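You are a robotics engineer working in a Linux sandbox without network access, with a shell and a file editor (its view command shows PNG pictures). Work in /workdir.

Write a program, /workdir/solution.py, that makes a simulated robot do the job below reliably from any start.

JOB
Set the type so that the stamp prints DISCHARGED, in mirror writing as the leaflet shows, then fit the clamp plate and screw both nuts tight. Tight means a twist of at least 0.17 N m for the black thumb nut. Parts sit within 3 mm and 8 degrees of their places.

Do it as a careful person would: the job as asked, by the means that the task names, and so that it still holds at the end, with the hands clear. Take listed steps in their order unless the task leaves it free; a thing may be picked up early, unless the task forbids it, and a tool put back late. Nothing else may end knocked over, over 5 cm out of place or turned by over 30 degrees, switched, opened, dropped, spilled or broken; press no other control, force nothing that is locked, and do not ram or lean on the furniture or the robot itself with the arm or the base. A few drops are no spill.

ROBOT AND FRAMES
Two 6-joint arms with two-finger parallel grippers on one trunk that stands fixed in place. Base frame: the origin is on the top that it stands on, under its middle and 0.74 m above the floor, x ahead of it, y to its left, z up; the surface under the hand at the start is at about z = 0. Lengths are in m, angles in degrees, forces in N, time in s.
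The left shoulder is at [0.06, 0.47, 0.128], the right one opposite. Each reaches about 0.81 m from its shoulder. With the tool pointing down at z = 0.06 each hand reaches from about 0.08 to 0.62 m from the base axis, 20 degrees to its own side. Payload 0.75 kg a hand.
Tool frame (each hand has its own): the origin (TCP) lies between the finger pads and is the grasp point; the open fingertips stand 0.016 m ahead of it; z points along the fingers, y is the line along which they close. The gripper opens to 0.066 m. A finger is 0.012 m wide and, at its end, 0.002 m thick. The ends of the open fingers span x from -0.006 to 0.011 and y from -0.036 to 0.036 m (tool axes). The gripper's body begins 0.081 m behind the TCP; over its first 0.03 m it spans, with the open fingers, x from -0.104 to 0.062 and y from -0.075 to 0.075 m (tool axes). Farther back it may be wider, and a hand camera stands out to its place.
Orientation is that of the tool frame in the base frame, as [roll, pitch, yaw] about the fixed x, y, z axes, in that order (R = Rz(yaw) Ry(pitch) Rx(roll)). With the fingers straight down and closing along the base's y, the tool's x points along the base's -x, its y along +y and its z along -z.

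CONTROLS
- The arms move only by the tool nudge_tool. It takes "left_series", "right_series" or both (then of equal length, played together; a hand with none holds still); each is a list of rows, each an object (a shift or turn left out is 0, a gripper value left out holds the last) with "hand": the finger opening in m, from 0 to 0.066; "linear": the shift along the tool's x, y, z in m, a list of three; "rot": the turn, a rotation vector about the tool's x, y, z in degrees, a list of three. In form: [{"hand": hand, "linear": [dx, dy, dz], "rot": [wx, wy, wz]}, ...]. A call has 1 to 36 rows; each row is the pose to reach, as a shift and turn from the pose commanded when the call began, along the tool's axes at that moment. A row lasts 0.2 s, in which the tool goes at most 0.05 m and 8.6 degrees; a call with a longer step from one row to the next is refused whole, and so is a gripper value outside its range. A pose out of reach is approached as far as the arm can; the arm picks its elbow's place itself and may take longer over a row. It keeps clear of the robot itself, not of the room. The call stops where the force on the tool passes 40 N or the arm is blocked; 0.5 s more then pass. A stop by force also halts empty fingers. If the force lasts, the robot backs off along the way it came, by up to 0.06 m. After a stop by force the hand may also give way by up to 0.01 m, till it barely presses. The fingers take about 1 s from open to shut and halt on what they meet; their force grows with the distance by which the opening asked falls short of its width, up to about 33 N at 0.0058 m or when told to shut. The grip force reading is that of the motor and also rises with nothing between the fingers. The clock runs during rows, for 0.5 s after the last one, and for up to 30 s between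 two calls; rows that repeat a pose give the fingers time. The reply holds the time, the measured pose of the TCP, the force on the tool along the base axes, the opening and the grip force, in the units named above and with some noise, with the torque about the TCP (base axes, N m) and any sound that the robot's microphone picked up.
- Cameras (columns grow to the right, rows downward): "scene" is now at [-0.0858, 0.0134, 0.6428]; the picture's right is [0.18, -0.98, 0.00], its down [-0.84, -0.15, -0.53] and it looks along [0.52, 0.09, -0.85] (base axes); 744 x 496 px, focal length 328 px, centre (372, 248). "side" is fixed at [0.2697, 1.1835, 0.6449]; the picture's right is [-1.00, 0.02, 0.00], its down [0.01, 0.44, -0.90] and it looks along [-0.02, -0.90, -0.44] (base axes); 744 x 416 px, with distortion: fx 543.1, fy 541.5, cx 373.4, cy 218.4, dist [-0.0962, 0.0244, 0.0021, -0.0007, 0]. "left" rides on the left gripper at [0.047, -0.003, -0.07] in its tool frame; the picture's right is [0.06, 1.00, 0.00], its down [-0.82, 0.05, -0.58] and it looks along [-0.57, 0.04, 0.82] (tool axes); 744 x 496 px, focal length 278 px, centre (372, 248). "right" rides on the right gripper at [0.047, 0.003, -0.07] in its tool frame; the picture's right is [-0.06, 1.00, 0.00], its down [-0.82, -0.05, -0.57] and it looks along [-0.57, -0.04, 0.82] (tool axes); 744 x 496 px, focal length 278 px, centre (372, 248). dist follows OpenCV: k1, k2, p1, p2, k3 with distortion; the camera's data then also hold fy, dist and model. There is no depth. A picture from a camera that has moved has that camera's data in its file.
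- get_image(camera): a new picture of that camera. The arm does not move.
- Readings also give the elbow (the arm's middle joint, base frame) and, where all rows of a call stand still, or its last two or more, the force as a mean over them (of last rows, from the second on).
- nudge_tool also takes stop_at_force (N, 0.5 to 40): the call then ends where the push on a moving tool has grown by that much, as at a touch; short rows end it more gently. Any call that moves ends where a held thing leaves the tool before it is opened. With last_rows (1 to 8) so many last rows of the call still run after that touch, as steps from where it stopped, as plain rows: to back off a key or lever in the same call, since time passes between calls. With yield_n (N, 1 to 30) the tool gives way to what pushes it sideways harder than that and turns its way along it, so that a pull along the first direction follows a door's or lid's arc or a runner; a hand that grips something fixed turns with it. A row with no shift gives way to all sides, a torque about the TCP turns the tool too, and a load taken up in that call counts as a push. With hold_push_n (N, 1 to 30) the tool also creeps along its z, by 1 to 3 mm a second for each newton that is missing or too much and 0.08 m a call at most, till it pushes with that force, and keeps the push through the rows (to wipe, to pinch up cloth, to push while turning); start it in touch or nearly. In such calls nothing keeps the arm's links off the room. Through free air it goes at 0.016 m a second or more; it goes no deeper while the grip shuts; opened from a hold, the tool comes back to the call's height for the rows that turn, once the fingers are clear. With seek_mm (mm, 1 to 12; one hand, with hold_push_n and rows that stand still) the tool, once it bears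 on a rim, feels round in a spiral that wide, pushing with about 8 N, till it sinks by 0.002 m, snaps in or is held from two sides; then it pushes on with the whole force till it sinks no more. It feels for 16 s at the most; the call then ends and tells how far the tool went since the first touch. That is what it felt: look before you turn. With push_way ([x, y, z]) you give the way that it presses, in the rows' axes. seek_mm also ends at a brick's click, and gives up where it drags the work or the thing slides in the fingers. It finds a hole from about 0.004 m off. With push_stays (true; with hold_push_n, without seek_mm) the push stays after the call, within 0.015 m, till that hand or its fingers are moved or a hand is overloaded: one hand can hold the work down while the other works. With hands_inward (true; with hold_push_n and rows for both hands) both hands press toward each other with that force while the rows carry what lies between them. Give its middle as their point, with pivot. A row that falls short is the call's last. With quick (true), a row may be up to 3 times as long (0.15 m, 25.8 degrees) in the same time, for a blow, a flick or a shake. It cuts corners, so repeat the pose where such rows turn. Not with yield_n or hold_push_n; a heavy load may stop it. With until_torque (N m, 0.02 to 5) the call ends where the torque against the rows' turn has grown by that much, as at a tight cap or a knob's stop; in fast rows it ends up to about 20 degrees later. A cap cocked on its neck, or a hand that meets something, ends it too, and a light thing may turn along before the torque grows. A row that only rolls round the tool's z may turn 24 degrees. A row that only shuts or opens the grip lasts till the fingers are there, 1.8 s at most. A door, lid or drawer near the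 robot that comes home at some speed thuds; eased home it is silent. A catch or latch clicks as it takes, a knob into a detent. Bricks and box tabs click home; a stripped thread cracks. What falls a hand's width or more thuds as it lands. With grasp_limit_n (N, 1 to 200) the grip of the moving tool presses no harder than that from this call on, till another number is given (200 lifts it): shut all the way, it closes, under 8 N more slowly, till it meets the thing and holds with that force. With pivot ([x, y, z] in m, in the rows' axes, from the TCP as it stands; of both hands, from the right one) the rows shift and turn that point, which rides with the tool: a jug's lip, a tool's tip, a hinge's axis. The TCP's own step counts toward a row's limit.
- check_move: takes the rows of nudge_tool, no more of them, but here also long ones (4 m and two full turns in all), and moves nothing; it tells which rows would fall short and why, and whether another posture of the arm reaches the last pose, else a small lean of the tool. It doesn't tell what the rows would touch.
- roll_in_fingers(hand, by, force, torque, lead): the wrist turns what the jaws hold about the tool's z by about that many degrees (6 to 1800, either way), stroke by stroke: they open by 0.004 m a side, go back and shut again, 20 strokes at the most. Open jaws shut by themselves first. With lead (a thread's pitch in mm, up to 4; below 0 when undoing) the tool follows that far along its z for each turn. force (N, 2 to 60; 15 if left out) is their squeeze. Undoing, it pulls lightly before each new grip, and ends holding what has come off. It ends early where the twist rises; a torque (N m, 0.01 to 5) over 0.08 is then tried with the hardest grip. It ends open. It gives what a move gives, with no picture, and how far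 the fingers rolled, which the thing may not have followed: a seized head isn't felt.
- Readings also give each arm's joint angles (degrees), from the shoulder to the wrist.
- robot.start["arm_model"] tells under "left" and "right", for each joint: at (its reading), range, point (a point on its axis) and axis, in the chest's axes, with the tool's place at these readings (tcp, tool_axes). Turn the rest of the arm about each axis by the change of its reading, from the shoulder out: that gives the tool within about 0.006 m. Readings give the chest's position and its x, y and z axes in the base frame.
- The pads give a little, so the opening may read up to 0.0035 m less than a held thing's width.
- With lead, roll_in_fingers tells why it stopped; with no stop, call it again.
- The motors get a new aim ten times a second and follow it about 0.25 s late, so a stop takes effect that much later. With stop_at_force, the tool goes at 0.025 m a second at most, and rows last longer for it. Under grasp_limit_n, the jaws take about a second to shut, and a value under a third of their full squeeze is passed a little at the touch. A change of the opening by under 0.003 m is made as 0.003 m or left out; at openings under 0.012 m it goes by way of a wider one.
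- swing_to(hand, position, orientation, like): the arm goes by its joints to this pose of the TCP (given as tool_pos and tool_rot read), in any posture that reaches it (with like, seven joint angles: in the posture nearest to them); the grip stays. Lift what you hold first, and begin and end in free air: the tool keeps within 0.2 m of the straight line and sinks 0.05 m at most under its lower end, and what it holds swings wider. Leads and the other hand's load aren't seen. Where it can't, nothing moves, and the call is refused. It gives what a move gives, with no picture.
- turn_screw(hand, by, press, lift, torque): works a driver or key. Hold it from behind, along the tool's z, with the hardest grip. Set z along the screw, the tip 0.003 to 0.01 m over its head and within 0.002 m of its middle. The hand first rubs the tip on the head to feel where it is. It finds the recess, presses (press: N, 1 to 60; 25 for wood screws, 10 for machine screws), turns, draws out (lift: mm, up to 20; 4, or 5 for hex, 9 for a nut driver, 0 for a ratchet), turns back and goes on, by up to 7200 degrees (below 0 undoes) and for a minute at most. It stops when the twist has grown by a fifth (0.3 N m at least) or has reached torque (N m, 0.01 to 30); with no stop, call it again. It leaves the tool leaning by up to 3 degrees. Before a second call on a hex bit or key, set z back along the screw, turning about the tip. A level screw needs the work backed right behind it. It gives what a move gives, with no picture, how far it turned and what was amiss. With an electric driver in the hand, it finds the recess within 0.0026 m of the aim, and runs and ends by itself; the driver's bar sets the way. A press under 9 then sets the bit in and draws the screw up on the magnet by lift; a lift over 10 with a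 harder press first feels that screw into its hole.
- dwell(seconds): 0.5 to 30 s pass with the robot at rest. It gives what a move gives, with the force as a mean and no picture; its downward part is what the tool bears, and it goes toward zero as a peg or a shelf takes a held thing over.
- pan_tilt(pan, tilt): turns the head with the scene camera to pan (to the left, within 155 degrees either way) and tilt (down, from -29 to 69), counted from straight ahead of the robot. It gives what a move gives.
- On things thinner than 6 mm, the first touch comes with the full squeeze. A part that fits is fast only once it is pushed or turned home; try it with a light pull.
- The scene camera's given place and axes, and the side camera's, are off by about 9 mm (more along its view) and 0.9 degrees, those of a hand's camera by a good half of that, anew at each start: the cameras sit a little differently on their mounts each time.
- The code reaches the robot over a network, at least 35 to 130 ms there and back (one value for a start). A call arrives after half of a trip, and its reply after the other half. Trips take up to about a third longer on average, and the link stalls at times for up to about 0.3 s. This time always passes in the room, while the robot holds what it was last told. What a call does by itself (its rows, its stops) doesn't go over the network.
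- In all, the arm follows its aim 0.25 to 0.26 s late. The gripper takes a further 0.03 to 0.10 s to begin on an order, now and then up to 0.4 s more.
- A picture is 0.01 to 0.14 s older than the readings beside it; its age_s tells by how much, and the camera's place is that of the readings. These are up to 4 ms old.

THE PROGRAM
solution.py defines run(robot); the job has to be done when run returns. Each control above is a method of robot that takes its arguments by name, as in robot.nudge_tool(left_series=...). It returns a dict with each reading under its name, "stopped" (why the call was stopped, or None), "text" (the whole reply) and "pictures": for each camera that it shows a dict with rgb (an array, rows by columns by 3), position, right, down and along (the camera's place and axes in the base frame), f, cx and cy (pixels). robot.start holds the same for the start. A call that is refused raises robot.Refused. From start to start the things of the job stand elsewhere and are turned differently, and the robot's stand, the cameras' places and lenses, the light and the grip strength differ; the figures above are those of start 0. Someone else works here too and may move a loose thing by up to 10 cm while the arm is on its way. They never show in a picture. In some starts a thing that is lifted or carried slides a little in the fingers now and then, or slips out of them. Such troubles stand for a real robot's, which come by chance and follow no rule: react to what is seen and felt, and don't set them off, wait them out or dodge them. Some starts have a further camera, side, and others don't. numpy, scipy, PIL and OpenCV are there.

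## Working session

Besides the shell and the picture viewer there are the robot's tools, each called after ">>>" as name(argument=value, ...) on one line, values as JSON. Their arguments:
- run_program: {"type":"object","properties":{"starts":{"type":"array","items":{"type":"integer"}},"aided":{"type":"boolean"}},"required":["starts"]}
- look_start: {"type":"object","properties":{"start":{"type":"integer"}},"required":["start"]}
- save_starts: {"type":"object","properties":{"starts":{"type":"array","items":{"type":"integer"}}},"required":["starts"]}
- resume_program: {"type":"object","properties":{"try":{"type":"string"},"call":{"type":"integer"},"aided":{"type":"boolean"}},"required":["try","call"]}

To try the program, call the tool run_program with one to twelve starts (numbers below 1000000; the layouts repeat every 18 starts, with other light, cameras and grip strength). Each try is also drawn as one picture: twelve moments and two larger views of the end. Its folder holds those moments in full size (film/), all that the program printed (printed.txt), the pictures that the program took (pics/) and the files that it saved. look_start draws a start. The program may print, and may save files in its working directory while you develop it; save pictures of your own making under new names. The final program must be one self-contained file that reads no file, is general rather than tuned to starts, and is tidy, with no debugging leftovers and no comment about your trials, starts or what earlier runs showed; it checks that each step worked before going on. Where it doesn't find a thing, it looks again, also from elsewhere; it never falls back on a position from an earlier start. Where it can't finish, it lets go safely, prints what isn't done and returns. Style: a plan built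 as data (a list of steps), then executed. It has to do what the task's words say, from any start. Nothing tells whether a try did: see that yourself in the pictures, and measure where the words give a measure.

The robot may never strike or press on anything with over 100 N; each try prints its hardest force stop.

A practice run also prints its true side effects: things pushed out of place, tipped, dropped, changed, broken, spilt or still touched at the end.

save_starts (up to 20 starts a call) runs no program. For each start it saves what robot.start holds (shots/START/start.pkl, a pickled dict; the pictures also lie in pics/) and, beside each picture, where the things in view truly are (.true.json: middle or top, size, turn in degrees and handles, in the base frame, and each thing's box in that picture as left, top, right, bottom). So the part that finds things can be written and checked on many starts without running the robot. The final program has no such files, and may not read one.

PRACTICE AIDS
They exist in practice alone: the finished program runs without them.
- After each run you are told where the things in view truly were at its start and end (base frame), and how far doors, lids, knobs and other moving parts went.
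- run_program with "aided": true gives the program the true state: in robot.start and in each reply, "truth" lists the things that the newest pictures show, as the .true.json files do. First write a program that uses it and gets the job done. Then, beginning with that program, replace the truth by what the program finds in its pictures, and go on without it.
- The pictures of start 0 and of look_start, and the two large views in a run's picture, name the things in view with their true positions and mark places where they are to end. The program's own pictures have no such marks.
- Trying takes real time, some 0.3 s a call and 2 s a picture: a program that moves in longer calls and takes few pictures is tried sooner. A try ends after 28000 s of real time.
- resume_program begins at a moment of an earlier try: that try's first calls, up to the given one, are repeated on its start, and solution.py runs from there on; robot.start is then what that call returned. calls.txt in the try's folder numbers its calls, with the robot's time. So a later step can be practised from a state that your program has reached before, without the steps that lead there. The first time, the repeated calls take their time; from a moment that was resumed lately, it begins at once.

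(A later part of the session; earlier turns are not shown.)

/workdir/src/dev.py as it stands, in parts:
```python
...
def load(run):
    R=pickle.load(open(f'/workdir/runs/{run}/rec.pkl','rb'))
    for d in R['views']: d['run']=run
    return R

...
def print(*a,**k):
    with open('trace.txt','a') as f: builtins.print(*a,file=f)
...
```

>>> run_program(starts=[323,324,325,326,327,328])

```text
start 323: the program ran to its end; ended at 1233 s after 619 calls; force stops 0; side effects: none; picture: runs/053_start323/film.png
truly, at the start (base frame, m): letter d slug middle [0.228, -0.27, 0.025], turned -76.0 degrees; letter i slug middle [0.139, 0.255, 0.025], turned -34.0 degrees; letter s slug middle [0.362, -0.301, 0.025], turned -92.0 degrees; letter c slug middle [0.231, 0.255, 0.025], turned 155.0 degrees; letter h slug middle [0.293, 0.012, 0.025], turned -148.0 degrees; letter a slug middle [0.389, -0.272, 0.025], turned 122.0 degrees; letter r slug middle [0.333, 0.297, 0.025], turned 40.0 degrees; letter g slug middle [0.291, -0.134, 0.025], turned 11.0 degrees; letter e slug middle [0.235, 0.327, 0.006], turned 81.0 degrees; letter d slug middle [0.213, -0.311, 0.025], turned 134.0 degrees; brass clamp plate middle [0.345, -0.025, 0.021], turned -90.0 degrees; black thumb nut middle [0.253, 0.123, 0.016], turned 113.0 degrees; black thumb nut middle [0.34, -0.244, 0.016], turned -112.0 degrees; stamp holder middle [0.235, -0.025, 0.053], turned -90.0 degrees; stamp board middle [0.255, -0.025, 0.032], turned -90.0 degrees; letter t slug middle [0.18, 0.155, 0.025], turned -90.0 degrees
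truly, at the end (base frame, m): letter d slug middle [0.235, -0.086, 0.087], turned -90.0 degrees; letter i slug middle [0.235, -0.072, 0.087], turned -90.0 degrees; letter s slug middle [0.235, -0.059, 0.087], turned -90.0 degrees; letter c slug middle [0.235, -0.045, 0.087], turned -90.0 degrees; letter h slug middle [0.235, -0.032, 0.087], turned -90.0 degrees; letter a slug middle [0.235, -0.018, 0.087], turned -90.0 degrees; letter r slug middle [0.235, -0.005, 0.087], turned -90.0 degrees; letter g slug middle [0.235, 0.009, 0.087], turned -90.0 degrees; letter e slug middle [0.235, 0.022, 0.087], turned -89.0 degrees; letter d slug middle [0.235, 0.036, 0.087], turned -90.0 degrees; brass clamp plate middle [0.234, -0.026, 0.084], turned -90.0 degrees; black thumb nut middle [0.235, 0.073, 0.093], turned -86.0 degrees; black thumb nut middle [0.235, -0.123, 0.093], turned -72.0 degrees; letter n slug middle [0.28, -0.205, 0.025], turned -90.0 degrees; letter t slug middle [0.18, 0.155, 0.025], turned -90.0 degrees

start 324: the program ran to its end; ended at 1209 s after 643 calls; force stops 0; side effects: none; picture: runs/053_start324/film.png
truly, at the start (base frame, m): letter d slug middle [0.355, -0.239, 0.025], turned 127.0 degrees; letter i slug middle [0.2, 0.381, 0.006], turned -85.0 degrees; letter s slug middle [0.183, -0.283, 0.025], turned -138.0 degrees; letter c slug middle [0.404, 0.284, 0.025], turned 98.0 degrees; letter h slug middle [0.345, 0.239, 0.025], turned 152.0 degrees; letter a slug middle [0.279, -0.251, 0.025], turned -109.0 degrees; letter r slug middle [0.404, 0.333, 0.025], turned -109.0 degrees; letter g slug middle [0.205, 0.008, 0.025], turned 62.0 degrees; letter e slug middle [0.352, 0.288, 0.025], turned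 -56.0 degrees; letter d slug middle [0.415, -0.291, 0.025], turned 41.0 degrees; brass clamp plate middle [0.395, 0.025, 0.021], turned -90.0 degrees; black thumb nut middle [0.292, 0.167, 0.016], turned -3.0 degrees; black thumb nut middle [0.247, -0.114, 0.016], turned -168.0 degrees; letter n slug middle [0.33, -0.155, 0.025], turned -90.0 degrees; stamp holder middle [0.285, 0.025, 0.053], turned -90.0 degrees; letter t slug middle [0.23, 0.205, 0.025], turned -90.0 degrees
truly, at the end (base frame, m): letter d slug middle [0.285, -0.036, 0.087], turned -90.0 degrees; letter i slug middle [0.285, -0.022, 0.087], turned -90.0 degrees; letter s slug middle [0.285, -0.009, 0.087], turned 90.0 degrees; letter c slug middle [0.285, 0.004, 0.087], turned -90.0 degrees; letter h slug middle [0.285, 0.018, 0.087], turned 90.0 degrees; letter a slug middle [0.285, 0.032, 0.087], turned -90.0 degrees; letter r slug middle [0.285, 0.045, 0.087], turned -91.0 degrees; letter g slug middle [0.285, 0.058, 0.087], turned -90.0 degrees; letter e slug middle [0.285, 0.072, 0.087], turned -90.0 degrees; letter d slug middle [0.285, 0.085, 0.087], turned -90.0 degrees; brass clamp plate middle [0.285, 0.025, 0.084], turned -90.0 degrees; black thumb nut middle [0.285, 0.123, 0.093], turned -103.0 degrees; black thumb nut middle [0.285, -0.073, 0.093], turned 173.0 degrees; letter t slug middle [0.23, 0.205, 0.025], turned -90.0 degrees; letter n slug middle [0.33, -0.155, 0.025], turned -90.0 degrees

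start 325: the program ran to its end; ended at 1512 s after 814 calls; force stops 0; side effects: none; picture: runs/053_start325/film.png
truly, at the start (base frame, m): letter d slug middle [0.337, -0.27, 0.025], turned 136.0 degrees; letter i slug middle [0.209, 0.335, 0.01], turned -7.0 degrees; letter s slug middle [0.337, -0.323, 0.025], turned -105.0 degrees; letter c slug middle [0.141, 0.343, 0.006], turned -130.0 degrees; letter h slug middle [0.226, 0.122, 0.025], turned -45.0 degrees; letter a slug middle [0.423, -0.285, 0.006], turned 170.0 degrees; letter r slug middle [0.335, 0.229, 0.025], turned 125.0 degrees; letter g slug middle [0.187, -0.006, 0.025], turned 87.0 degrees; letter e slug middle [0.335, 0.303, 0.025], turned -85.0 degrees; letter d slug middle [0.354, -0.35, 0.025], turned 98.0 degrees; brass clamp plate middle [0.345, -0.025, 0.021], turned -90.0 degrees; black thumb nut middle [0.347, 0.118, 0.016], turned -168.0 degrees; black thumb nut middle [0.287, -0.12, 0.016], turned 48.0 degrees; letter n slug middle [0.28, -0.205, 0.025], turned -90.0 degrees; stamp holder middle [0.235, -0.025, 0.053], turned -90.0 degrees; stamp leaflet middle [0.495, -0.025, 0.133], turned -90.0 degrees
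truly, at the end (base frame, m): letter d slug middle [0.235, -0.085, 0.087], turned -90.0 degrees; letter i slug middle [0.235, -0.072, 0.087], turned -90.0 degrees; letter s slug middle [0.235, -0.058, 0.087], turned 90.0 degrees; letter c slug middle [0.235, -0.045, 0.087], turned -90.0 degrees; letter h slug middle [0.235, -0.031, 0.087], turned -90.0 degrees; letter a slug middle [0.235, -0.018, 0.087], turned -90.0 degrees; letter r slug middle [0.235, -0.004, 0.087], turned -90.0 degrees; letter g slug middle [0.235, 0.009, 0.087], turned -90.0 degrees; letter e slug middle [0.235, 0.022, 0.087], turned -90.0 degrees; letter d slug middle [0.235, 0.036, 0.087], turned -90.0 degrees; brass clamp plate middle [0.235, -0.024, 0.084], turned -90.0 degrees; black thumb nut middle [0.236, 0.073, 0.093], turned 80.0 degrees; black thumb nut middle [0.235, -0.123, 0.093], turned 57.0 degrees; letter n slug middle [0.28, -0.205, 0.025], turned -90.0 degrees; letter t slug middle [0.18, 0.155, 0.025], turned -90.0 degrees

start 326: the program ran to its end; ended at 1260 s after 629 calls; force stops 0; side effects: none; picture: runs/053_start326/film.png
truly, at the start (base frame, m): letter d slug middle [0.163, -0.24, 0.025], turned -175.0 degrees; letter i slug middle [0.278, 0.3, 0.025], turned 131.0 degrees; letter s slug middle [0.159, -0.297, 0.025], turned -159.0 degrees; letter c slug middle [0.28, 0.26, 0.025], turned -100.0 degrees; letter h slug middle [0.119, -0.023, 0.025], turned -126.0 degrees; letter a slug middle [0.257, -0.266, 0.025], turned 46.0 degrees; letter r slug middle [0.312, 0.342, 0.025], turned 176.0 degrees; letter g slug middle [0.132, -0.085, 0.025], turned 73.0 degrees; letter e slug middle [0.087, 0.297, 0.025], turned 57.0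 degrees; letter d slug middle [0.088, -0.273, 0.025], turned -175.0 degrees; brass clamp plate middle [0.295, 0.025, 0.021], turned -90.0 degrees; black thumb nut middle [0.116, 0.089, 0.016], turned -71.0 degrees; black thumb nut middle [0.261, -0.194, 0.016], turned -158.0 degrees; stamp leaflet middle [0.445, 0.025, 0.133], turned -90.0 degrees; letter n slug middle [0.23, -0.155, 0.025], turned -90.0 degrees; stamp holder middle [0.185, 0.025, 0.053], turned -90.0 degrees
truly, at the end (base frame, m): letter d slug middle [0.185, 0.086, 0.087], turned -90.0 degrees; letter i slug middle [0.185, -0.022, 0.087], turned 90.0 degrees; letter s slug middle [0.185, -0.009, 0.087], turned 90.0 degrees; letter c slug middle [0.185, 0.005, 0.087], turned -90.0 degrees; letter h slug middle [0.185, 0.018, 0.087], turned 90.0 degrees; letter a slug middle [0.185, 0.032, 0.087], turned -90.0 degrees; letter r slug middle [0.185, 0.045, 0.087], turned -90.0 degrees; letter g slug middle [0.185, 0.059, 0.087], turned -90.0 degrees; letter e slug middle [0.185, 0.072, 0.087], turned -90.0 degrees; letter d slug middle [0.185, -0.036, 0.087], turned -90.0 degrees; brass clamp plate middle [0.184, 0.026, 0.084], turned -90.0 degrees; black thumb nut middle [0.185, 0.123, 0.093], turned 173.0 degrees; black thumb nut middle [0.185, -0.073, 0.093], turned -111.0 degrees; letter t slug middle [0.13, 0.205, 0.025], turned -90.0 degrees; letter n slug middle [0.23, -0.155, 0.025], turned -90.0 degrees

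start 327: the program ran to its end; ended at 1259 s after 626 calls; force stops 0; side effects: none; picture: runs/053_start327/film.png
truly, at the start (base frame, m): letter d slug middle [0.333, -0.331, 0.025], turned 39.0 degrees; letter i slug middle [0.332, 0.241, 0.025], turned -12.0 degrees; letter s slug middle [0.381, -0.321, 0.025], turned 125.0 degrees; letter c slug middle [0.344, 0.299, 0.025], turned 40.0 degrees; letter h slug middle [0.313, 0.119, 0.025], turned 76.0 degrees; letter a slug middle [0.364, -0.255, 0.025], turned -145.0 degrees; letter r slug middle [0.246, 0.265, 0.025], turned -70.0 degrees; letter g slug middle [0.29, -0.053, 0.025], turned -17.0 degrees; letter e slug middle [0.21, 0.294, 0.025], turned 50.0 degrees; letter d slug middle [0.317, -0.269, 0.025], turned -91.0 degrees; brass clamp plate middle [0.345, -0.025, 0.021], turned -90.0 degrees; black thumb nut middle [0.169, 0.036, 0.016], turned 69.0 degrees; black thumb nut middle [0.321, -0.171, 0.016], turned 142.0 degrees; letter n slug middle [0.28, -0.205, 0.025], turned -90.0 degrees; stamp holder middle [0.235, -0.025, 0.053], turned -90.0 degrees; stamp leaflet middle [0.495, -0.025, 0.133], turned -90.0 degrees
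truly, at the end (base frame, m): letter d slug middle [0.235, -0.086, 0.087], turned -90.0 degrees; letter i slug middle [0.235, -0.073, 0.087], turned -90.0 degrees; letter s slug middle [0.235, -0.059, 0.087], turned 90.0 degrees; letter c slug middle [0.235, -0.046, 0.087], turned -90.0 degrees; letter h slug middle [0.235, -0.032, 0.087], turned -90.0 degrees; letter a slug middle [0.235, -0.019, 0.087], turned -90.0 degrees; letter r slug middle [0.235, -0.005, 0.087], turned -90.0 degrees; letter g slug middle [0.235, 0.008, 0.087], turned -90.0 degrees; letter e slug middle [0.235, 0.021, 0.087], turned -90.0 degrees; letter d slug middle [0.235, 0.035, 0.087], turned -90.0 degrees; brass clamp plate middle [0.235, -0.025, 0.084], turned -90.0 degrees; black thumb nut middle [0.235, 0.072, 0.093], turned -42.0 degrees; black thumb nut middle [0.235, -0.124, 0.093], turned 176.0 degrees; letter n slug middle [0.28, -0.205, 0.025], turned -90.0 degrees; letter t slug middle [0.18, 0.155, 0.025], turned -90.0 degrees

start 328: the program ran to its end; ended at 1454 s after 792 calls; force stops 0; side effects: none; picture: runs/053_start328/film.png
truly, at the start (base frame, m): letter d slug middle [0.432, -0.203, 0.025], turned -160.0 degrees; letter i slug middle [0.459, 0.329, 0.025], turned 18.0 degrees; letter s slug middle [0.436, -0.29, 0.01], turned -173.0 degrees; letter c slug middle [0.251, 0.403, 0.025], turned 135.0 degrees; letter h slug middle [0.449, 0.209, 0.025], turned 116.0 degrees; letter a slug middle [0.408, -0.148, 0.025], turned -80.0 degrees; letter r slug middle [0.524, 0.35, 0.006], turned -84.0 degrees; letter g slug middle [0.42, -0.074, 0.025], turned 52.0 degrees; letter e slug middle [0.337, 0.347, 0.025], turned 147.0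 degrees; letter d slug middle [0.199, -0.288, 0.006], turned 96.0 degrees; brass clamp plate middle [0.445, 0.075, 0.021], turned -90.0 degrees; black thumb nut middle [0.39, -0.003, 0.016], turned -96.0 degrees; black thumb nut middle [0.337, -0.108, 0.016], turned -112.0 degrees; stamp holder middle [0.335, 0.075, 0.053], turned -90.0 degrees; letter t slug middle [0.28, 0.255, 0.025], turned -90.0 degrees; stamp board middle [0.355, 0.075, 0.032], turned -90.0 degrees
truly, at the end (base frame, m): letter d slug middle [0.335, 0.015, 0.087], turned -90.0 degrees; letter i slug middle [0.335, 0.029, 0.087], turned -90.0 degrees; letter s slug middle [0.335, 0.042, 0.087], turned -90.0 degrees; letter c slug middle [0.335, 0.055, 0.087], turned -90.0 degrees; letter h slug middle [0.335, 0.069, 0.087], turned 90.0 degrees; letter a slug middle [0.335, 0.082, 0.087], turned -91.0 degrees; letter r slug middle [0.335, 0.096, 0.087], turned -90.0 degrees; letter g slug middle [0.335, 0.11, 0.087], turned -90.0 degrees; letter e slug middle [0.335, 0.123, 0.087], turned -91.0 degrees; letter d slug middle [0.335, 0.137, 0.087], turned -90.0 degrees; brass clamp plate middle [0.335, 0.077, 0.084], turned -90.0 degrees; black thumb nut middle [0.335, 0.174, 0.093], turned 176.0 degrees; black thumb nut middle [0.335, -0.022, 0.093], turned -117.0 degrees; letter t slug middle [0.28, 0.255, 0.025], turned -90.0 degrees; letter n slug middle [0.38, -0.105, 0.025], turned -90.0 degrees; stamp holder middle [0.335, 0.076, 0.053], turned -90.0 degrees
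```

>>> run_program(starts=[329,330,331,332,333,334])

```text
start 329: the program ran to its end; ended at 1500 s after 784 calls; force stops 0; side effects: none; picture: runs/054_start329/film.png
truly, at the start (base frame, m): letter d slug middle [0.147, -0.291, 0.025], turned 88.0 degrees; letter i slug middle [0.175, 0.247, 0.025], turned 101.0 degrees; letter s slug middle [0.33, -0.307, 0.025], turned 36.0 degrees; letter c slug middle [0.163, 0.289, 0.025], turned 134.0 degrees; letter h slug middle [0.145, 0.113, 0.025], turned 138.0 degrees; letter a slug middle [0.245, -0.383, 0.006], turned 135.0 degrees; letter r slug middle [0.102, 0.258, 0.025], turned 29.0 degrees; letter g slug middle [0.125, -0.046, 0.025], turned -43.0 degrees; letter e slug middle [0.305, 0.286, 0.025], turned -80.0 degrees; letter d slug middle [0.282, -0.308, 0.025], turned 109.0 degrees; brass clamp plate middle [0.295, -0.025, 0.021], turned -90.0 degrees; black thumb nut middle [0.254, 0.186, 0.016], turned 16.0 degrees; black thumb nut middle [0.3, -0.215, 0.016], turned -90.0 degrees; stamp holder middle [0.185, -0.025, 0.053], turned -90.0 degrees; stamp leaflet middle [0.445, -0.025, 0.133], turned -90.0 degrees; letter n slug middle [0.23, -0.205, 0.025], turned -90.0 degrees
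truly, at the end (base frame, m): letter d slug middle [0.186, 0.036, 0.087], turned -90.0 degrees; letter i slug middle [0.185, -0.072, 0.087], turned 90.0 degrees; letter s slug middle [0.185, -0.059, 0.087], turned -90.0 degrees; letter c slug middle [0.185, -0.045, 0.087], turned -90.0 degrees; letter h slug middle [0.185, -0.031, 0.087], turned 90.0 degrees; letter a slug middle [0.185, -0.018, 0.087], turned -90.0 degrees; letter r slug middle [0.185, -0.005, 0.087], turned -90.0 degrees; letter g slug middle [0.185, 0.009, 0.087], turned -90.0 degrees; letter e slug middle [0.186, 0.022, 0.087], turned -90.0 degrees; letter d slug middle [0.185, -0.086, 0.087], turned -90.0 degrees; brass clamp plate middle [0.185, -0.026, 0.084], turned -90.0 degrees; black thumb nut middle [0.185, 0.073, 0.093], turned -92.0 degrees; black thumb nut middle [0.185, -0.123, 0.093], turned -65.0 degrees; letter n slug middle [0.23, -0.205, 0.025], turned -90.0 degrees; letter t slug middle [0.13, 0.155, 0.025], turned -90.0 degrees
start the left nut: a nut is not where it was

start 330: the program ran to its end; ended at 1248 s after 669 calls; force stops 0; side effects: none; picture: runs/054_start330/film.png
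truly, at the start (base frame, m): letter d slug middle [0.183, -0.284, 0.025], turned -7.0 degrees; letter i slug middle [0.251, 0.29, 0.025], turned 89.0 degrees; letter s slug middle [0.235, -0.261, 0.025], turned 116.0 degrees; letter c slug middle [0.358, 0.218, 0.025], turned -4.0 degrees; letter h slug middle [0.288, -0.024, 0.025], turned 149.0 degrees; letter a slug middle [0.37, -0.304, 0.025], turned -121.0 degrees; letter r slug middle [0.409, 0.277, 0.006], turned 146.0 degrees; letter g slug middle [0.181, -0.071, 0.025], turned 75.0 degrees; letter e slug middle [0.325, 0.294, 0.025], turned 62.0 degrees; letter d slug middle [0.387, -0.27, 0.025], turned -73.0 degrees; brass clamp plate middle [0.345, -0.025, 0.021], turned -90.0 degrees; black thumb nut middle [0.173, 0.12, 0.016], turned -91.0 degrees; black thumb nut middle [0.286, -0.166, 0.016], turned 27.0 degrees; stamp holder middle [0.235, -0.025, 0.053], turned -90.0 degrees; letter n slug middle [0.28, -0.205, 0.025], turned -90.0 degrees; stamp board middle [0.255, -0.025, 0.032], turned -90.0 degrees
truly, at the end (base frame, m): letter d slug middle [0.235, 0.036, 0.087], turned -90.0 degrees; letter i slug middle [0.235, -0.071, 0.087], turned 90.0 degrees; letter s slug middle [0.235, -0.058, 0.087], turned 90.0 degrees; letter c slug middle [0.235, -0.044, 0.087], turned -90.0 degrees; letter h slug middle [0.235, -0.031, 0.087], turned -90.0 degrees; letter a slug middle [0.235, -0.017, 0.087], turned -90.0 degrees; letter r slug middle [0.235, -0.004, 0.087], turned -90.0 degrees; letter g slug middle [0.235, 0.009, 0.087], turned -90.0 degrees; letter e slug middle [0.235, 0.023, 0.087], turned -90.0 degrees; letter d slug middle [0.235, -0.085, 0.087], turned -90.0 degrees; brass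 clamp plate middle [0.236, -0.024, 0.084], turned -90.0 degrees; black thumb nut middle [0.235, 0.074, 0.093], turned 72.0 degrees; black thumb nut middle [0.235, -0.122, 0.093], turned 58.0 degrees; letter n slug middle [0.28, -0.205, 0.025], turned -90.0 degrees; letter t slug middle [0.18, 0.155, 0.025], turned -90.0 degrees

start 331: the program ran to its end; ended at 1719 s after 938 calls; force stops 0; side effects: none; picture: runs/054_start331/film.png
truly, at the start (base frame, m): letter d slug middle [0.152, -0.334, 0.006], turned 127.0 degrees; letter i slug middle [0.306, 0.326, 0.025], turned 24.0 degrees; letter s slug middle [0.288, -0.261, 0.025], turned -102.0 degrees; letter c slug middle [0.18, 0.286, 0.025], turned -158.0 degrees; letter h slug middle [0.124, 0.026, 0.025], turned 77.0 degrees; letter a slug middle [0.094, -0.286, 0.025], turned -128.0 degrees; letter r slug middle [0.265, 0.294, 0.025], turned -56.0 degrees; letter g slug middle [0.115, -0.06, 0.025], turned -100.0 degrees; letter e slug middle [0.227, 0.345, 0.025], turned -167.0 degrees; letter d slug middle [0.093, -0.24, 0.025], turned -109.0 degrees; brass clamp plate middle [0.295, 0.025, 0.021], turned -90.0 degrees; black thumb nut middle [0.176, 0.214, 0.016], turned -161.0 degrees; black thumb nut middle [0.139, -0.121, 0.016], turned 179.0 degrees; stamp leaflet middle [0.445, 0.025, 0.133], turned -90.0 degrees; letter n slug middle [0.23, -0.155, 0.025], turned -90.0 degrees; stamp holder middle [0.185, 0.025, 0.053], turned -90.0 degrees
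truly, at the end (base frame, m): letter d slug middle [0.185, 0.086, 0.087], turned -90.0 degrees; letter i slug middle [0.185, -0.022, 0.087], turned -90.0 degrees; letter s slug middle [0.185, -0.009, 0.087], turned 90.0 degrees; letter c slug middle [0.185, 0.005, 0.087], turned -90.0 degrees; letter h slug middle [0.185, 0.018, 0.087], turned -90.0 degrees; letter a slug middle [0.185, 0.032, 0.087], turned -90.0 degrees; letter r slug middle [0.185, 0.045, 0.087], turned -90.0 degrees; letter g slug middle [0.185, 0.059, 0.087], turned -90.0 degrees; letter e slug middle [0.185, 0.072, 0.087], turned -90.0 degrees; letter d slug middle [0.185, -0.035, 0.087], turned -90.0 degrees; brass clamp plate middle [0.185, 0.025, 0.084], turned -90.0 degrees; black thumb nut middle [0.185, 0.123, 0.093], turned 87.0 degrees; black thumb nut middle [0.185, -0.073, 0.093], turned -152.0 degrees; letter n slug middle [0.23, -0.155, 0.025], turned -90.0 degrees; letter t slug middle [0.13, 0.205, 0.025], turned -90.0 degrees
set letter 10, D: the fingers do not get down round a slug
set letter 10, D: the right arm did not get through: stopped in row 12 (right hand): the held thing left the tool; the commanded pose is now the measured one
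set letter 10, D: the fingers do not get down round a slug

start 332: the program ran to its end; ended at 1385 s after 746 calls; force stops 0; side effects: none; picture: runs/054_start332/film.png
truly, at the start (base frame, m): letter d slug middle [0.406, -0.253, 0.01], turned 163.0 degrees; letter i slug middle [0.244, 0.325, 0.006], turned -59.0 degrees; letter s slug middle [0.322, -0.278, 0.025], turned -165.0 degrees; letter c slug middle [0.177, 0.296, 0.016], turned -104.0 degrees; letter h slug middle [0.261, 0.125, 0.025], turned -105.0 degrees; letter a slug middle [0.353, -0.293, 0.025], turned 24.0 degrees; letter r slug middle [0.34, 0.229, 0.025], turned 34.0 degrees; letter g slug middle [0.336, -0.16, 0.025], turned -124.0 degrees; letter e slug middle [0.249, 0.201, 0.025], turned -34.0 degrees; letter d slug middle [0.229, -0.272, 0.025], turned -91.0 degrees; brass clamp plate middle [0.345, -0.025, 0.021], turned -90.0 degrees; black thumb nut middle [0.159, 0.09, 0.016], turned -117.0 degrees; black thumb nut middle [0.297, -0.023, 0.016], turned -153.0 degrees; letter n slug middle [0.28, -0.205, 0.025], turned -90.0 degrees; stamp holder middle [0.235, -0.025, 0.053], turned -90.0 degrees; letter t slug middle [0.18, 0.155, 0.025], turned -90.0 degrees
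truly, at the end (base frame, m): letter d slug middle [0.235, 0.036, 0.087], turned -90.0 degrees; letter i slug middle [0.235, -0.072, 0.087], turned -90.0 degrees; letter s slug middle [0.235, -0.059, 0.087], turned 90.0 degrees; letter c slug middle [0.234, -0.045, 0.087], turned -90.0 degrees; letter h slug middle [0.235, -0.032, 0.087], turned 90.0 degrees; letter a slug middle [0.235, -0.018, 0.087], turned -90.0 degrees; letter r slug middle [0.235, -0.005, 0.087], turned -90.0 degrees; letter g slug middle [0.235, 0.009, 0.087], turned -90.0 degrees; letter e slug middle [0.235, 0.022, 0.087], turned -90.0 degrees; letter d slug middle [0.235, -0.086, 0.087], turned -90.0 degrees; brass clamp plate middle [0.235, -0.025, 0.084], turned -90.0 degrees; black thumb nut middle [0.235, 0.073, 0.093], turned 151.0 degrees; black thumb nut middle [0.235, -0.123, 0.093], turned 55.0 degrees; letter n slug middle [0.28, -0.205, 0.025], turned -90.0 degrees; letter t slug middle [0.18, 0.155, 0.025], turned -90.0 degrees

start 333: the program ran to its end; ended at 1152 s after 577 calls; force stops 0; side effects: none; picture: runs/054_start333/film.png
truly, at the start (base frame, m): letter d slug middle [0.274, -0.197, 0.025], turned -101.0 degrees; letter i slug middle [0.107, 0.289, 0.025], turned 129.0 degrees; letter s slug middle [0.188, -0.242, 0.025], turned -45.0 degrees; letter c slug middle [0.308, 0.354, 0.025], turned 2.0 degrees; letter h slug middle [0.255, 0.111, 0.025], turned -170.0 degrees; letter a slug middle [0.166, -0.199, 0.025], turned 60.0 degrees; letter r slug middle [0.284, 0.306, 0.025], turned 19.0 degrees; letter g slug middle [0.141, -0.06, 0.025], turned -172.0 degrees; letter e slug middle [0.19, 0.273, 0.025], turned 47.0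 degrees; letter d slug middle [0.274, -0.237, 0.025], turned 0.0 degrees; brass clamp plate middle [0.295, 0.025, 0.021], turned -90.0 degrees; black thumb nut middle [0.232, 0.242, 0.016], turned 161.0 degrees; black thumb nut middle [0.312, -0.119, 0.016], turned -24.0 degrees; stamp leaflet middle [0.445, 0.025, 0.133], turned -90.0 degrees; letter n slug middle [0.23, -0.155, 0.025], turned -90.0 degrees; stamp holder middle [0.185, 0.025, 0.053], turned -90.0 degrees
truly, at the end (base frame, m): letter d slug middle [0.185, 0.085, 0.087], turned -90.0 degrees; letter i slug middle [0.184, -0.022, 0.087], turned 90.0 degrees; letter s slug middle [0.185, -0.009, 0.087], turned -90.0 degrees; letter c slug middle [0.185, 0.004, 0.087], turned -90.0 degrees; letter h slug middle [0.185, 0.018, 0.087], turned 90.0 degrees; letter a slug middle [0.185, 0.032, 0.087], turned -90.0 degrees; letter r slug middle [0.185, 0.045, 0.087], turned -90.0 degrees; letter g slug middle [0.184, 0.058, 0.087], turned -90.0 degrees; letter e slug middle [0.185, 0.072, 0.087], turned -90.0 degrees; letter d slug middle [0.185, -0.036, 0.087], turned -90.0 degrees; brass clamp plate middle [0.185, 0.026, 0.084], turned -90.0 degrees; black thumb nut middle [0.185, 0.123, 0.093], turned -32.0 degrees; black thumb nut middle [0.185, -0.073, 0.093], turned -34.0 degrees; letter t slug middle [0.13, 0.205, 0.025], turned -90.0 degrees; letter n slug middle [0.23, -0.155, 0.025], turned -90.0 degrees

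start 334: the program ran to its end; ended at 1344 s after 719 calls; force stops 0; side effects: none; picture: runs/054_start334/film.png
truly, at the start (base frame, m): letter d slug middle [0.313, -0.232, 0.025], turned -56.0 degrees; letter i slug middle [0.268, 0.249, 0.025], turned 0.0 degrees; letter s slug middle [0.248, -0.291, 0.025], turned 111.0 degrees; letter c slug middle [0.185, 0.284, 0.025], turned -58.0 degrees; letter h slug middle [0.123, 0.058, 0.025], turned -78.0 degrees; letter a slug middle [0.32, -0.339, 0.006], turned -128.0 degrees; letter r slug middle [0.165, 0.247, 0.025], turned -116.0 degrees; letter g slug middle [0.135, -0.087, 0.025], turned 26.0 degrees; letter e slug middle [0.298, 0.333, 0.025], turned 9.0 degrees; letter d slug middle [0.336, -0.272, 0.025], turned -4.0 degrees; brass clamp plate middle [0.295, 0.025, 0.021], turned -90.0 degrees; black thumb nut middle [0.238, 0.087, 0.016], turned -167.0 degrees; black thumb nut middle [0.274, -0.138, 0.016], turned -124.0 degrees; stamp leaflet middle [0.447, 0.009, 0.133], turned -90.0 degrees; letter n slug middle [0.23, -0.155, 0.025], turned -90.0 degrees; stamp holder middle [0.185, 0.025, 0.053], turned -90.0 degrees
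truly, at the end (base frame, m): letter d slug middle [0.185, 0.085, 0.087], turned -90.0 degrees; letter i slug middle [0.185, -0.024, 0.087], turned -90.0 degrees; letter s slug middle [0.185, -0.01, 0.087], turned 90.0 degrees; letter c slug middle [0.185, 0.003, 0.087], turned -90.0 degrees; letter h slug middle [0.185, 0.017, 0.087], turned -90.0 degrees; letter a slug middle [0.185, 0.03, 0.087], turned -90.0 degrees; letter r slug middle [0.185, 0.044, 0.087], turned -90.0 degrees; letter g slug middle [0.185, 0.058, 0.087], turned -90.0 degrees; letter e slug middle [0.185, 0.071, 0.087], turned -90.0 degrees; letter d slug middle [0.185, -0.037, 0.087], turned -90.0 degrees; brass clamp plate middle [0.185, 0.025, 0.084], turned -90.0 degrees; black thumb nut middle [0.185, 0.122, 0.093], turned 88.0 degrees; black thumb nut middle [0.185, -0.074, 0.093], turned -93.0 degrees; letter t slug middle [0.13, 0.205, 0.025], turned -90.0 degrees; letter n slug middle [0.23, -0.155, 0.025], turned -90.0 degrees
```

```bash
cd /workdir; md5sum solution.py /tmp/solution_v53.py
```

```text
95159cd7ed47e43681014eefa40bd895  solution.py
95159cd7ed47e43681014eefa40bd895  /tmp/solution_v53.py
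```

>>> run_program(starts=[335,336,337,338,339,340])

```text
start 335: the program ran to its end; ended at 1413 s after 727 calls; force stops 0; side effects: none; picture: runs/055_start335/film.png
truly, at the start (base frame, m): letter d slug middle [0.281, -0.38, 0.006], turned -107.0 degrees; letter i slug middle [0.278, 0.262, 0.025], turned -151.0 degrees; letter s slug middle [0.162, -0.269, 0.025], turned 59.0 degrees; letter c slug middle [0.183, 0.221, 0.025], turned -153.0 degrees; letter h slug middle [0.168, 0.153, 0.025], turned -112.0 degrees; letter a slug middle [0.285, -0.297, 0.025], turned 107.0 degrees; letter r slug middle [0.123, 0.295, 0.025], turned -54.0 degrees; letter g slug middle [0.139, -0.138, 0.025], turned 169.0 degrees; letter e slug middle [0.174, 0.322, 0.006], turned 142.0 degrees; letter d slug middle [0.189, -0.341, 0.025], turned -167.0 degrees; brass clamp plate middle [0.295, -0.025, 0.021], turned -90.0 degrees; black thumb nut middle [0.26, 0.186, 0.016], turned 115.0 degrees; black thumb nut middle [0.11, -0.094, 0.016], turned 174.0 degrees; stamp holder middle [0.185, -0.025, 0.053], turned -90.0 degrees; stamp leaflet middle [0.445, -0.025, 0.133], turned -90.0 degrees; stamp board middle [0.205, -0.025, 0.032], turned -90.0 degrees
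truly, at the end (base frame, m): letter d slug middle [0.184, 0.036, 0.087], turned -90.0 degrees; letter i slug middle [0.184, -0.072, 0.087], turned 90.0 degrees; letter s slug middle [0.185, -0.059, 0.087], turned -91.0 degrees; letter c slug middle [0.185, -0.045, 0.087], turned -90.0 degrees; letter h slug middle [0.185, -0.032, 0.087], turned 90.0 degrees; letter a slug middle [0.184, -0.018, 0.087], turned -90.0 degrees; letter r slug middle [0.184, -0.005, 0.087], turned -90.0 degrees; letter g slug middle [0.184, 0.009, 0.087], turned -90.0 degrees; letter e slug middle [0.184, 0.022, 0.087], turned -90.0 degrees; letter d slug middle [0.184, -0.086, 0.087], turned -90.0 degrees; brass clamp plate middle [0.185, -0.024, 0.084], turned -90.0 degrees; black thumb nut middle [0.185, 0.073, 0.093], turned 3.0 degrees; black thumb nut middle [0.185, -0.123, 0.093], turned -151.0 degrees; letter n slug middle [0.23, -0.205, 0.025], turned -90.0 degrees; letter t slug middle [0.13, 0.155, 0.025], turned -90.0 degrees

start 336: the program ran to its end; ended at 1288 s after 681 calls; force stops 0; side effects: none; picture: runs/055_start336/film.png
truly, at the start (base frame, m): letter d slug middle [0.367, -0.319, 0.025], turned 131.0 degrees; letter i slug middle [0.288, 0.295, 0.025], turned 135.0 degrees; letter s slug middle [0.202, -0.298, 0.025], turned 82.0 degrees; letter c slug middle [0.2, 0.293, 0.025], turned -111.0 degrees; letter h slug middle [0.284, -0.009, 0.025], turned -90.0 degrees; letter a slug middle [0.262, -0.399, 0.006], turned -135.0 degrees; letter r slug middle [0.162, 0.287, 0.025], turned -141.0 degrees; letter g slug middle [0.234, -0.18, 0.025], turned 70.0 degrees; letter e slug middle [0.357, 0.263, 0.025], turned -76.0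 degrees; letter d slug middle [0.345, -0.351, 0.025], turned 93.0 degrees; brass clamp plate middle [0.345, -0.025, 0.021], turned -90.0 degrees; black thumb nut middle [0.338, 0.193, 0.016], turned -15.0 degrees; black thumb nut middle [0.3, 0.099, 0.016], turned -82.0 degrees; letter n slug middle [0.28, -0.205, 0.025], turned -90.0 degrees; stamp holder middle [0.235, -0.025, 0.053], turned -90.0 degrees; stamp leaflet middle [0.495, -0.025, 0.133], turned -90.0 degrees
truly, at the end (base frame, m): letter d slug middle [0.235, -0.086, 0.087], turned -90.0 degrees; letter i slug middle [0.235, -0.072, 0.087], turned 90.0 degrees; letter s slug middle [0.235, -0.059, 0.087], turned -90.0 degrees; letter c slug middle [0.235, -0.045, 0.087], turned -90.0 degrees; letter h slug middle [0.235, -0.032, 0.087], turned -90.0 degrees; letter a slug middle [0.235, -0.018, 0.087], turned -90.0 degrees; letter r slug middle [0.235, -0.005, 0.087], turned -90.0 degrees; letter g slug middle [0.235, 0.009, 0.087], turned -90.0 degrees; letter e slug middle [0.235, 0.022, 0.087], turned -90.0 degrees; letter d slug middle [0.235, 0.035, 0.087], turned -90.0 degrees; brass clamp plate middle [0.234, -0.026, 0.084], turned -90.0 degrees; black thumb nut middle [0.235, 0.073, 0.093], turned -127.0 degrees; black thumb nut middle [0.235, -0.123, 0.093], turned -52.0 degrees; letter n slug middle [0.28, -0.205, 0.025], turned -90.0 degrees; letter t slug middle [0.18, 0.155, 0.025], turned -90.0 degrees

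start 337: the program ran to its end; ended at 1309 s after 667 calls; force stops 0; side effects: none; picture: runs/055_start337/film.png
truly, at the start (base frame, m): letter d slug middle [0.301, -0.207, 0.025], turned -147.0 degrees; letter i slug middle [0.23, 0.344, 0.025], turned -74.0 degrees; letter s slug middle [0.264, -0.331, 0.006], turned 131.0 degrees; letter c slug middle [0.273, 0.333, 0.025], turned 29.0 degrees; letter h slug middle [0.258, 0.223, 0.025], turned -70.0 degrees; letter a slug middle [0.326, -0.242, 0.025], turned -106.0 degrees; letter r slug middle [0.367, 0.324, 0.006], turned -150.0 degrees; letter g slug middle [0.11, -0.177, 0.025], turned 170.0 degrees; letter e slug middle [0.127, 0.351, 0.025], turned -178.0 degrees; letter d slug middle [0.156, -0.295, 0.025], turned 96.0 degrees; brass clamp plate middle [0.295, 0.025, 0.021], turned -90.0 degrees; black thumb nut middle [0.111, 0.031, 0.016], turned 101.0 degrees; black thumb nut middle [0.247, -0.051, 0.016], turned 21.0 degrees; stamp leaflet middle [0.445, 0.025, 0.133], turned -90.0 degrees; letter n slug middle [0.23, -0.155, 0.025], turned -90.0 degrees; stamp holder middle [0.185, 0.025, 0.053], turned -90.0 degrees
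truly, at the end (base frame, m): letter d slug middle [0.184, -0.036, 0.087], turned -90.0 degrees; letter i slug middle [0.185, -0.023, 0.087], turned -90.0 degrees; letter s slug middle [0.185, -0.009, 0.087], turned -90.0 degrees; letter c slug middle [0.185, 0.004, 0.087], turned -90.0 degrees; letter h slug middle [0.185, 0.018, 0.087], turned -90.0 degrees; letter a slug middle [0.185, 0.031, 0.087], turned -90.0 degrees; letter r slug middle [0.185, 0.045, 0.087], turned -90.0 degrees; letter g slug middle [0.185, 0.058, 0.087], turned -90.0 degrees; letter e slug middle [0.185, 0.072, 0.087], turned -90.0 degrees; letter d slug middle [0.185, 0.085, 0.087], turned -90.0 degrees; brass clamp plate middle [0.184, 0.025, 0.084], turned -90.0 degrees; black thumb nut middle [0.185, 0.123, 0.093], turned -8.0 degrees; black thumb nut middle [0.185, -0.073, 0.093], turned -129.0 degrees; letter t slug middle [0.13, 0.205, 0.025], turned -90.0 degrees; letter n slug middle [0.23, -0.155, 0.025], turned -90.0 degrees

start 338: the program ran to its end; ended at 1512 s after 793 calls; force stops 0; side effects: none; picture: runs/055_start338/film.png
truly, at the start (base frame, m): letter d slug middle [0.36, -0.31, 0.025], turned 77.0 degrees; letter i slug middle [0.238, 0.233, 0.025], turned -2.0 degrees; letter s slug middle [0.336, -0.384, 0.006], turned 155.0 degrees; letter c slug middle [0.181, 0.242, 0.025], turned 40.0 degrees; letter h slug middle [0.296, -0.074, 0.025], turned 75.0 degrees; letter a slug middle [0.272, -0.294, 0.025], turned 83.0 degrees; letter r slug middle [0.337, 0.286, 0.025], turned -102.0 degrees; letter g slug middle [0.19, -0.18, 0.025], turned -179.0 degrees; letter e slug middle [0.24, 0.301, 0.025], turned 26.0 degrees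; letter d slug middle [0.308, -0.318, 0.025], turned -128.0 degrees; brass clamp plate middle [0.345, -0.025, 0.021], turned -90.0 degrees; black thumb nut middle [0.287, 0.083, 0.016], turned 149.0 degrees; black thumb nut middle [0.357, -0.176, 0.016], turned -73.0 degrees; letter n slug middle [0.28, -0.205, 0.025], turned -90.0 degrees; stamp holder middle [0.235, -0.025, 0.053], turned -90.0 degrees; stamp leaflet middle [0.495, -0.025, 0.133], turned -90.0 degrees
truly, at the end (base frame, m): letter d slug middle [0.235, -0.085, 0.087], turned -90.0 degrees; letter i slug middle [0.235, -0.072, 0.087], turned -90.0 degrees; letter s slug middle [0.235, -0.058, 0.087], turned 90.0 degrees; letter c slug middle [0.235, -0.045, 0.087], turned -90.0 degrees; letter h slug middle [0.235, -0.031, 0.087], turned -90.0 degrees; letter a slug middle [0.235, -0.018, 0.087], turned -90.0 degrees; letter r slug middle [0.235, -0.004, 0.087], turned -90.0 degrees; letter g slug middle [0.235, 0.009, 0.087], turned -90.0 degrees; letter e slug middle [0.235, 0.023, 0.087], turned -90.0 degrees; letter d slug middle [0.235, 0.036, 0.087], turned -90.0 degrees; brass clamp plate middle [0.235, -0.025, 0.084], turned -90.0 degrees; black thumb nut middle [0.235, 0.073, 0.093], turned 38.0 degrees; black thumb nut middle [0.235, -0.123, 0.093], turned -46.0 degrees; letter n slug middle [0.28, -0.205, 0.025], turned -90.0 degrees; letter t slug middle [0.18, 0.155, 0.025], turned -90.0 degrees
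set letter 3, S: the right arm did not get through: stopped in row 7 (right hand): the held thing left the tool; the commanded pose is now the measured one

start 339: the program ran to its end; ended at 1305 s after 681 calls; force stops 0; side effects: none; picture: runs/055_start339/film.png
truly, at the start (base frame, m): letter d slug middle [0.207, -0.31, 0.025], turned -92.0 degrees; letter i slug middle [0.194, 0.234, 0.025], turned 81.0 degrees; letter s slug middle [0.222, -0.265, 0.025], turned -81.0 degrees; letter c slug middle [0.285, 0.237, 0.025], turned -105.0 degrees; letter h slug middle [0.193, 0.112, 0.025], turned 129.0 degrees; letter a slug middle [0.21, -0.344, 0.025], turned 56.0 degrees; letter r slug middle [0.348, 0.271, 0.025], turned -138.0 degrees; letter g slug middle [0.175, -0.077, 0.025], turned 10.0 degrees; letter e slug middle [0.215, 0.332, 0.006], turned 68.0 degrees; letter d slug middle [0.349, -0.32, 0.025], turned 81.0 degrees; brass clamp plate middle [0.345, -0.025, 0.021], turned -90.0 degrees; black thumb nut middle [0.165, 0.072, 0.016], turned 163.0 degrees; black thumb nut middle [0.18, -0.183, 0.016], turned -131.0 degrees; stamp holder middle [0.235, -0.025, 0.053], turned -90.0 degrees; letter n slug middle [0.28, -0.205, 0.025], turned -90.0 degrees; stamp board middle [0.255, -0.025, 0.032], turned -90.0 degrees
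truly, at the end (base frame, m): letter d slug middle [0.235, 0.036, 0.087], turned -90.0 degrees; letter i slug middle [0.235, -0.072, 0.087], turned -90.0 degrees; letter s slug middle [0.235, -0.059, 0.087], turned -90.0 degrees; letter c slug middle [0.235, -0.045, 0.087], turned -90.0 degrees; letter h slug middle [0.235, -0.032, 0.087], turned 90.0 degrees; letter a slug middle [0.235, -0.018, 0.087], turned -90.0 degrees; letter r slug middle [0.235, -0.005, 0.087], turned -90.0 degrees; letter g slug middle [0.235, 0.009, 0.087], turned -90.0 degrees; letter e slug middle [0.235, 0.022, 0.087], turned -90.0 degrees; letter d slug middle [0.235, -0.086, 0.087], turned -90.0 degrees; brass clamp plate middle [0.235, -0.024, 0.084], turned -90.0 degrees; black thumb nut middle [0.235, 0.073, 0.093], turned 74.0 degrees; black thumb nut middle [0.235, -0.123, 0.093], turned -155.0 degrees; letter n slug middle [0.28, -0.204, 0.025], turned -90.0 degrees; letter t slug middle [0.18, 0.156, 0.025], turned -90.0 degrees

start 340: the program ran to its end; ended at 1287 s after 669 calls; force stops 0; side effects: none; picture: runs/055_start340/film.png
truly, at the start (base frame, m): letter d slug middle [0.323, -0.202, 0.025], turned 52.0 degrees; letter i slug middle [0.149, 0.354, 0.025], turned 133.0 degrees; letter s slug middle [0.264, -0.276, 0.025], turned -159.0 degrees; letter c slug middle [0.261, 0.38, 0.006], turned -59.0 degrees; letter h slug middle [0.194, 0.211, 0.025], turned 149.0 degrees; letter a slug middle [0.205, -0.275, 0.025], turned -135.0 degrees; letter r slug middle [0.135, 0.291, 0.025], turned 39.0 degrees; letter g slug middle [0.219, 0.166, 0.025], turned -76.0 degrees; letter e slug middle [0.089, 0.317, 0.025], turned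 -61.0 degrees; letter d slug middle [0.109, -0.25, 0.025], turned -3.0 degrees; brass clamp plate middle [0.295, 0.025, 0.021], turned -90.0 degrees; black thumb nut middle [0.126, 0.141, 0.016], turned -118.0 degrees; black thumb nut middle [0.179, -0.121, 0.016], turned 101.0 degrees; stamp leaflet middle [0.445, 0.025, 0.133], turned -90.0 degrees; letter n slug middle [0.23, -0.155, 0.025], turned -90.0 degrees; stamp holder middle [0.185, 0.025, 0.053], turned -90.0 degrees
truly, at the end (base frame, m): letter d slug middle [0.185, -0.036, 0.087], turned -90.0 degrees; letter i slug middle [0.185, -0.022, 0.087], turned 90.0 degrees; letter s slug middle [0.185, -0.009, 0.087], turned 90.0 degrees; letter c slug middle [0.185, 0.005, 0.087], turned -90.0 degrees; letter h slug middle [0.185, 0.018, 0.087], turned 90.0 degrees; letter a slug middle [0.185, 0.032, 0.087], turned -90.0 degrees; letter r slug middle [0.185, 0.045, 0.087], turned -90.0 degrees; letter g slug middle [0.185, 0.059, 0.087], turned -90.0 degrees; letter e slug middle [0.185, 0.072, 0.087], turned -90.0 degrees; letter d slug middle [0.185, 0.086, 0.087], turned -90.0 degrees; brass clamp plate middle [0.184, 0.026, 0.084], turned -90.0 degrees; black thumb nut middle [0.185, 0.123, 0.093], turned 131.0 degrees; black thumb nut middle [0.185, -0.073, 0.093], turned -131.0 degrees; letter t slug middle [0.13, 0.205, 0.025], turned -90.0 degrees; letter n slug middle [0.23, -0.155, 0.025], turned -90.0 degrees
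```

```bash
cd /workdir; md5sum solution.py runs/055_start340/solution.py runs/053_start323/solution.py; grep -n "open(\|pickle\|truth\|dev\.\|print(" solution.py; grep -n "#" solution.py | cut -c1-130; python - <<'E'
import json,glob,numpy as np,cv2
d='/workdir/runs/055_start338/pics/'
C=[]
for f in sorted(glob.glob(d+'*.json')):
    if 'true' in f: continue
    j=json.load(open(f)); C.append((f,np.array(j['position']),np.array(j['along']),j))
def rect(f,j,o,ex,ey,w,h,s):
    R=np.array([j['right'],j['down'],j['along']]); K=np.array([[j['f'],0,j['cx']],[0,j['f'],j['cy']],[0,0,1]])
    H=K@R@np.c_[np.array(ex)/s,np.array(ey)/s,np.array(o)-np.array(j['position'])]
    return cv2.warpPerspective(cv2.imread(f[:-5]+'.png'),H,(w,h),flags=cv2.INTER_CUBIC|cv2.WARP_INVERSE_MAP)
S=[c for c in C if abs(c[1][0]-.235)<.03 and .21<c[1][2]<.25 and abs(c[1][1]+.025)<.07 and int(c[0].split('/')[-1][:3])>300 and 'scene' not in c[0]]
print([c[0].split('/')[-1] for c in S])
f,_,_,j=S[-2]
a=rect(f,j,(.235+.06,-.025+.15,.1),(0,-1,0),(-1,0,0),900,360,3000)
b=cv2.rotate(cv2.imread('/workdir/runs/047_start313/pics/462_right.png')[0:290,0:200],cv2.ROTATE_90_CLOCKWISE); b=cv2.resize(b,(900,620),interpolation=cv2.INTER_CUBIC)
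cv2.imwrite('/tmp/final_cmp.png',np.vstack([a,b]))
E
```

```text
95159cd7ed47e43681014eefa40bd895  solution.py
95159cd7ed47e43681014eefa40bd895  runs/055_start340/solution.py
95159cd7ed47e43681014eefa40bd895  runs/053_start323/solution.py
2041:        print(f"{name}: {trouble}")
2050:            print("Not done:", "; ".join(name for name, _, _ in steps[number:]))
34:# ---------------------------------------------------------------- poses
107:# ---------------------------------------------------------------- edge models and pictures
368:# ---------------------------------------------------------------- one arm
401:    # kinematics
457:    # moving
710:    # looking
791:# ---------------------------------------------------------------- finding the loose parts
798:# The strokes of the raised letters as (y, x) in a slug's frame: its origin under the foot, x to the letter's top.
829:# The poses in which a part that is not upright rests on level ground.
836:# The levels on which parts are looked for, each with its ranges in x and y.
1245:# ---------------------------------------------------------------- room for the gripper, and ways to hold a part
1268:# Grips across the plate: how far from its middle, and the tool's pitch. With no room for them, an end is taken.
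1392:# ---------------------------------------------------------------- the job
1397:# What a grip has to make do with, in order: the least room round it, and how many degrees askew it is.
1402:# Strokes on a nut: squeeze in N, degrees in all and in a row, and the torque in N m that ends them.
1433:    # getting to know the arms and the table
1534:    # planning
1653:    # handling
1869:    # the steps
['313_left.json', '361_right.json', '377_right.json', '405_right.json', '432_left.json', '534_right.json', '570_right.json']
```

View /tmp/final_cmp.png

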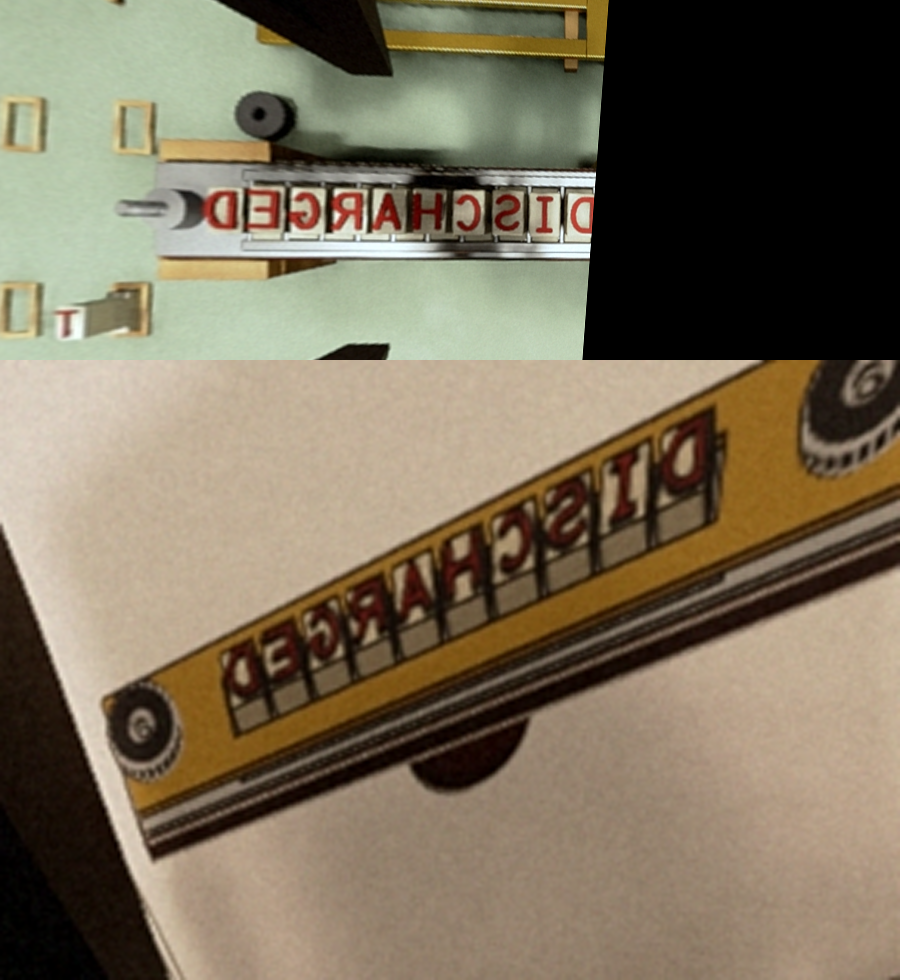

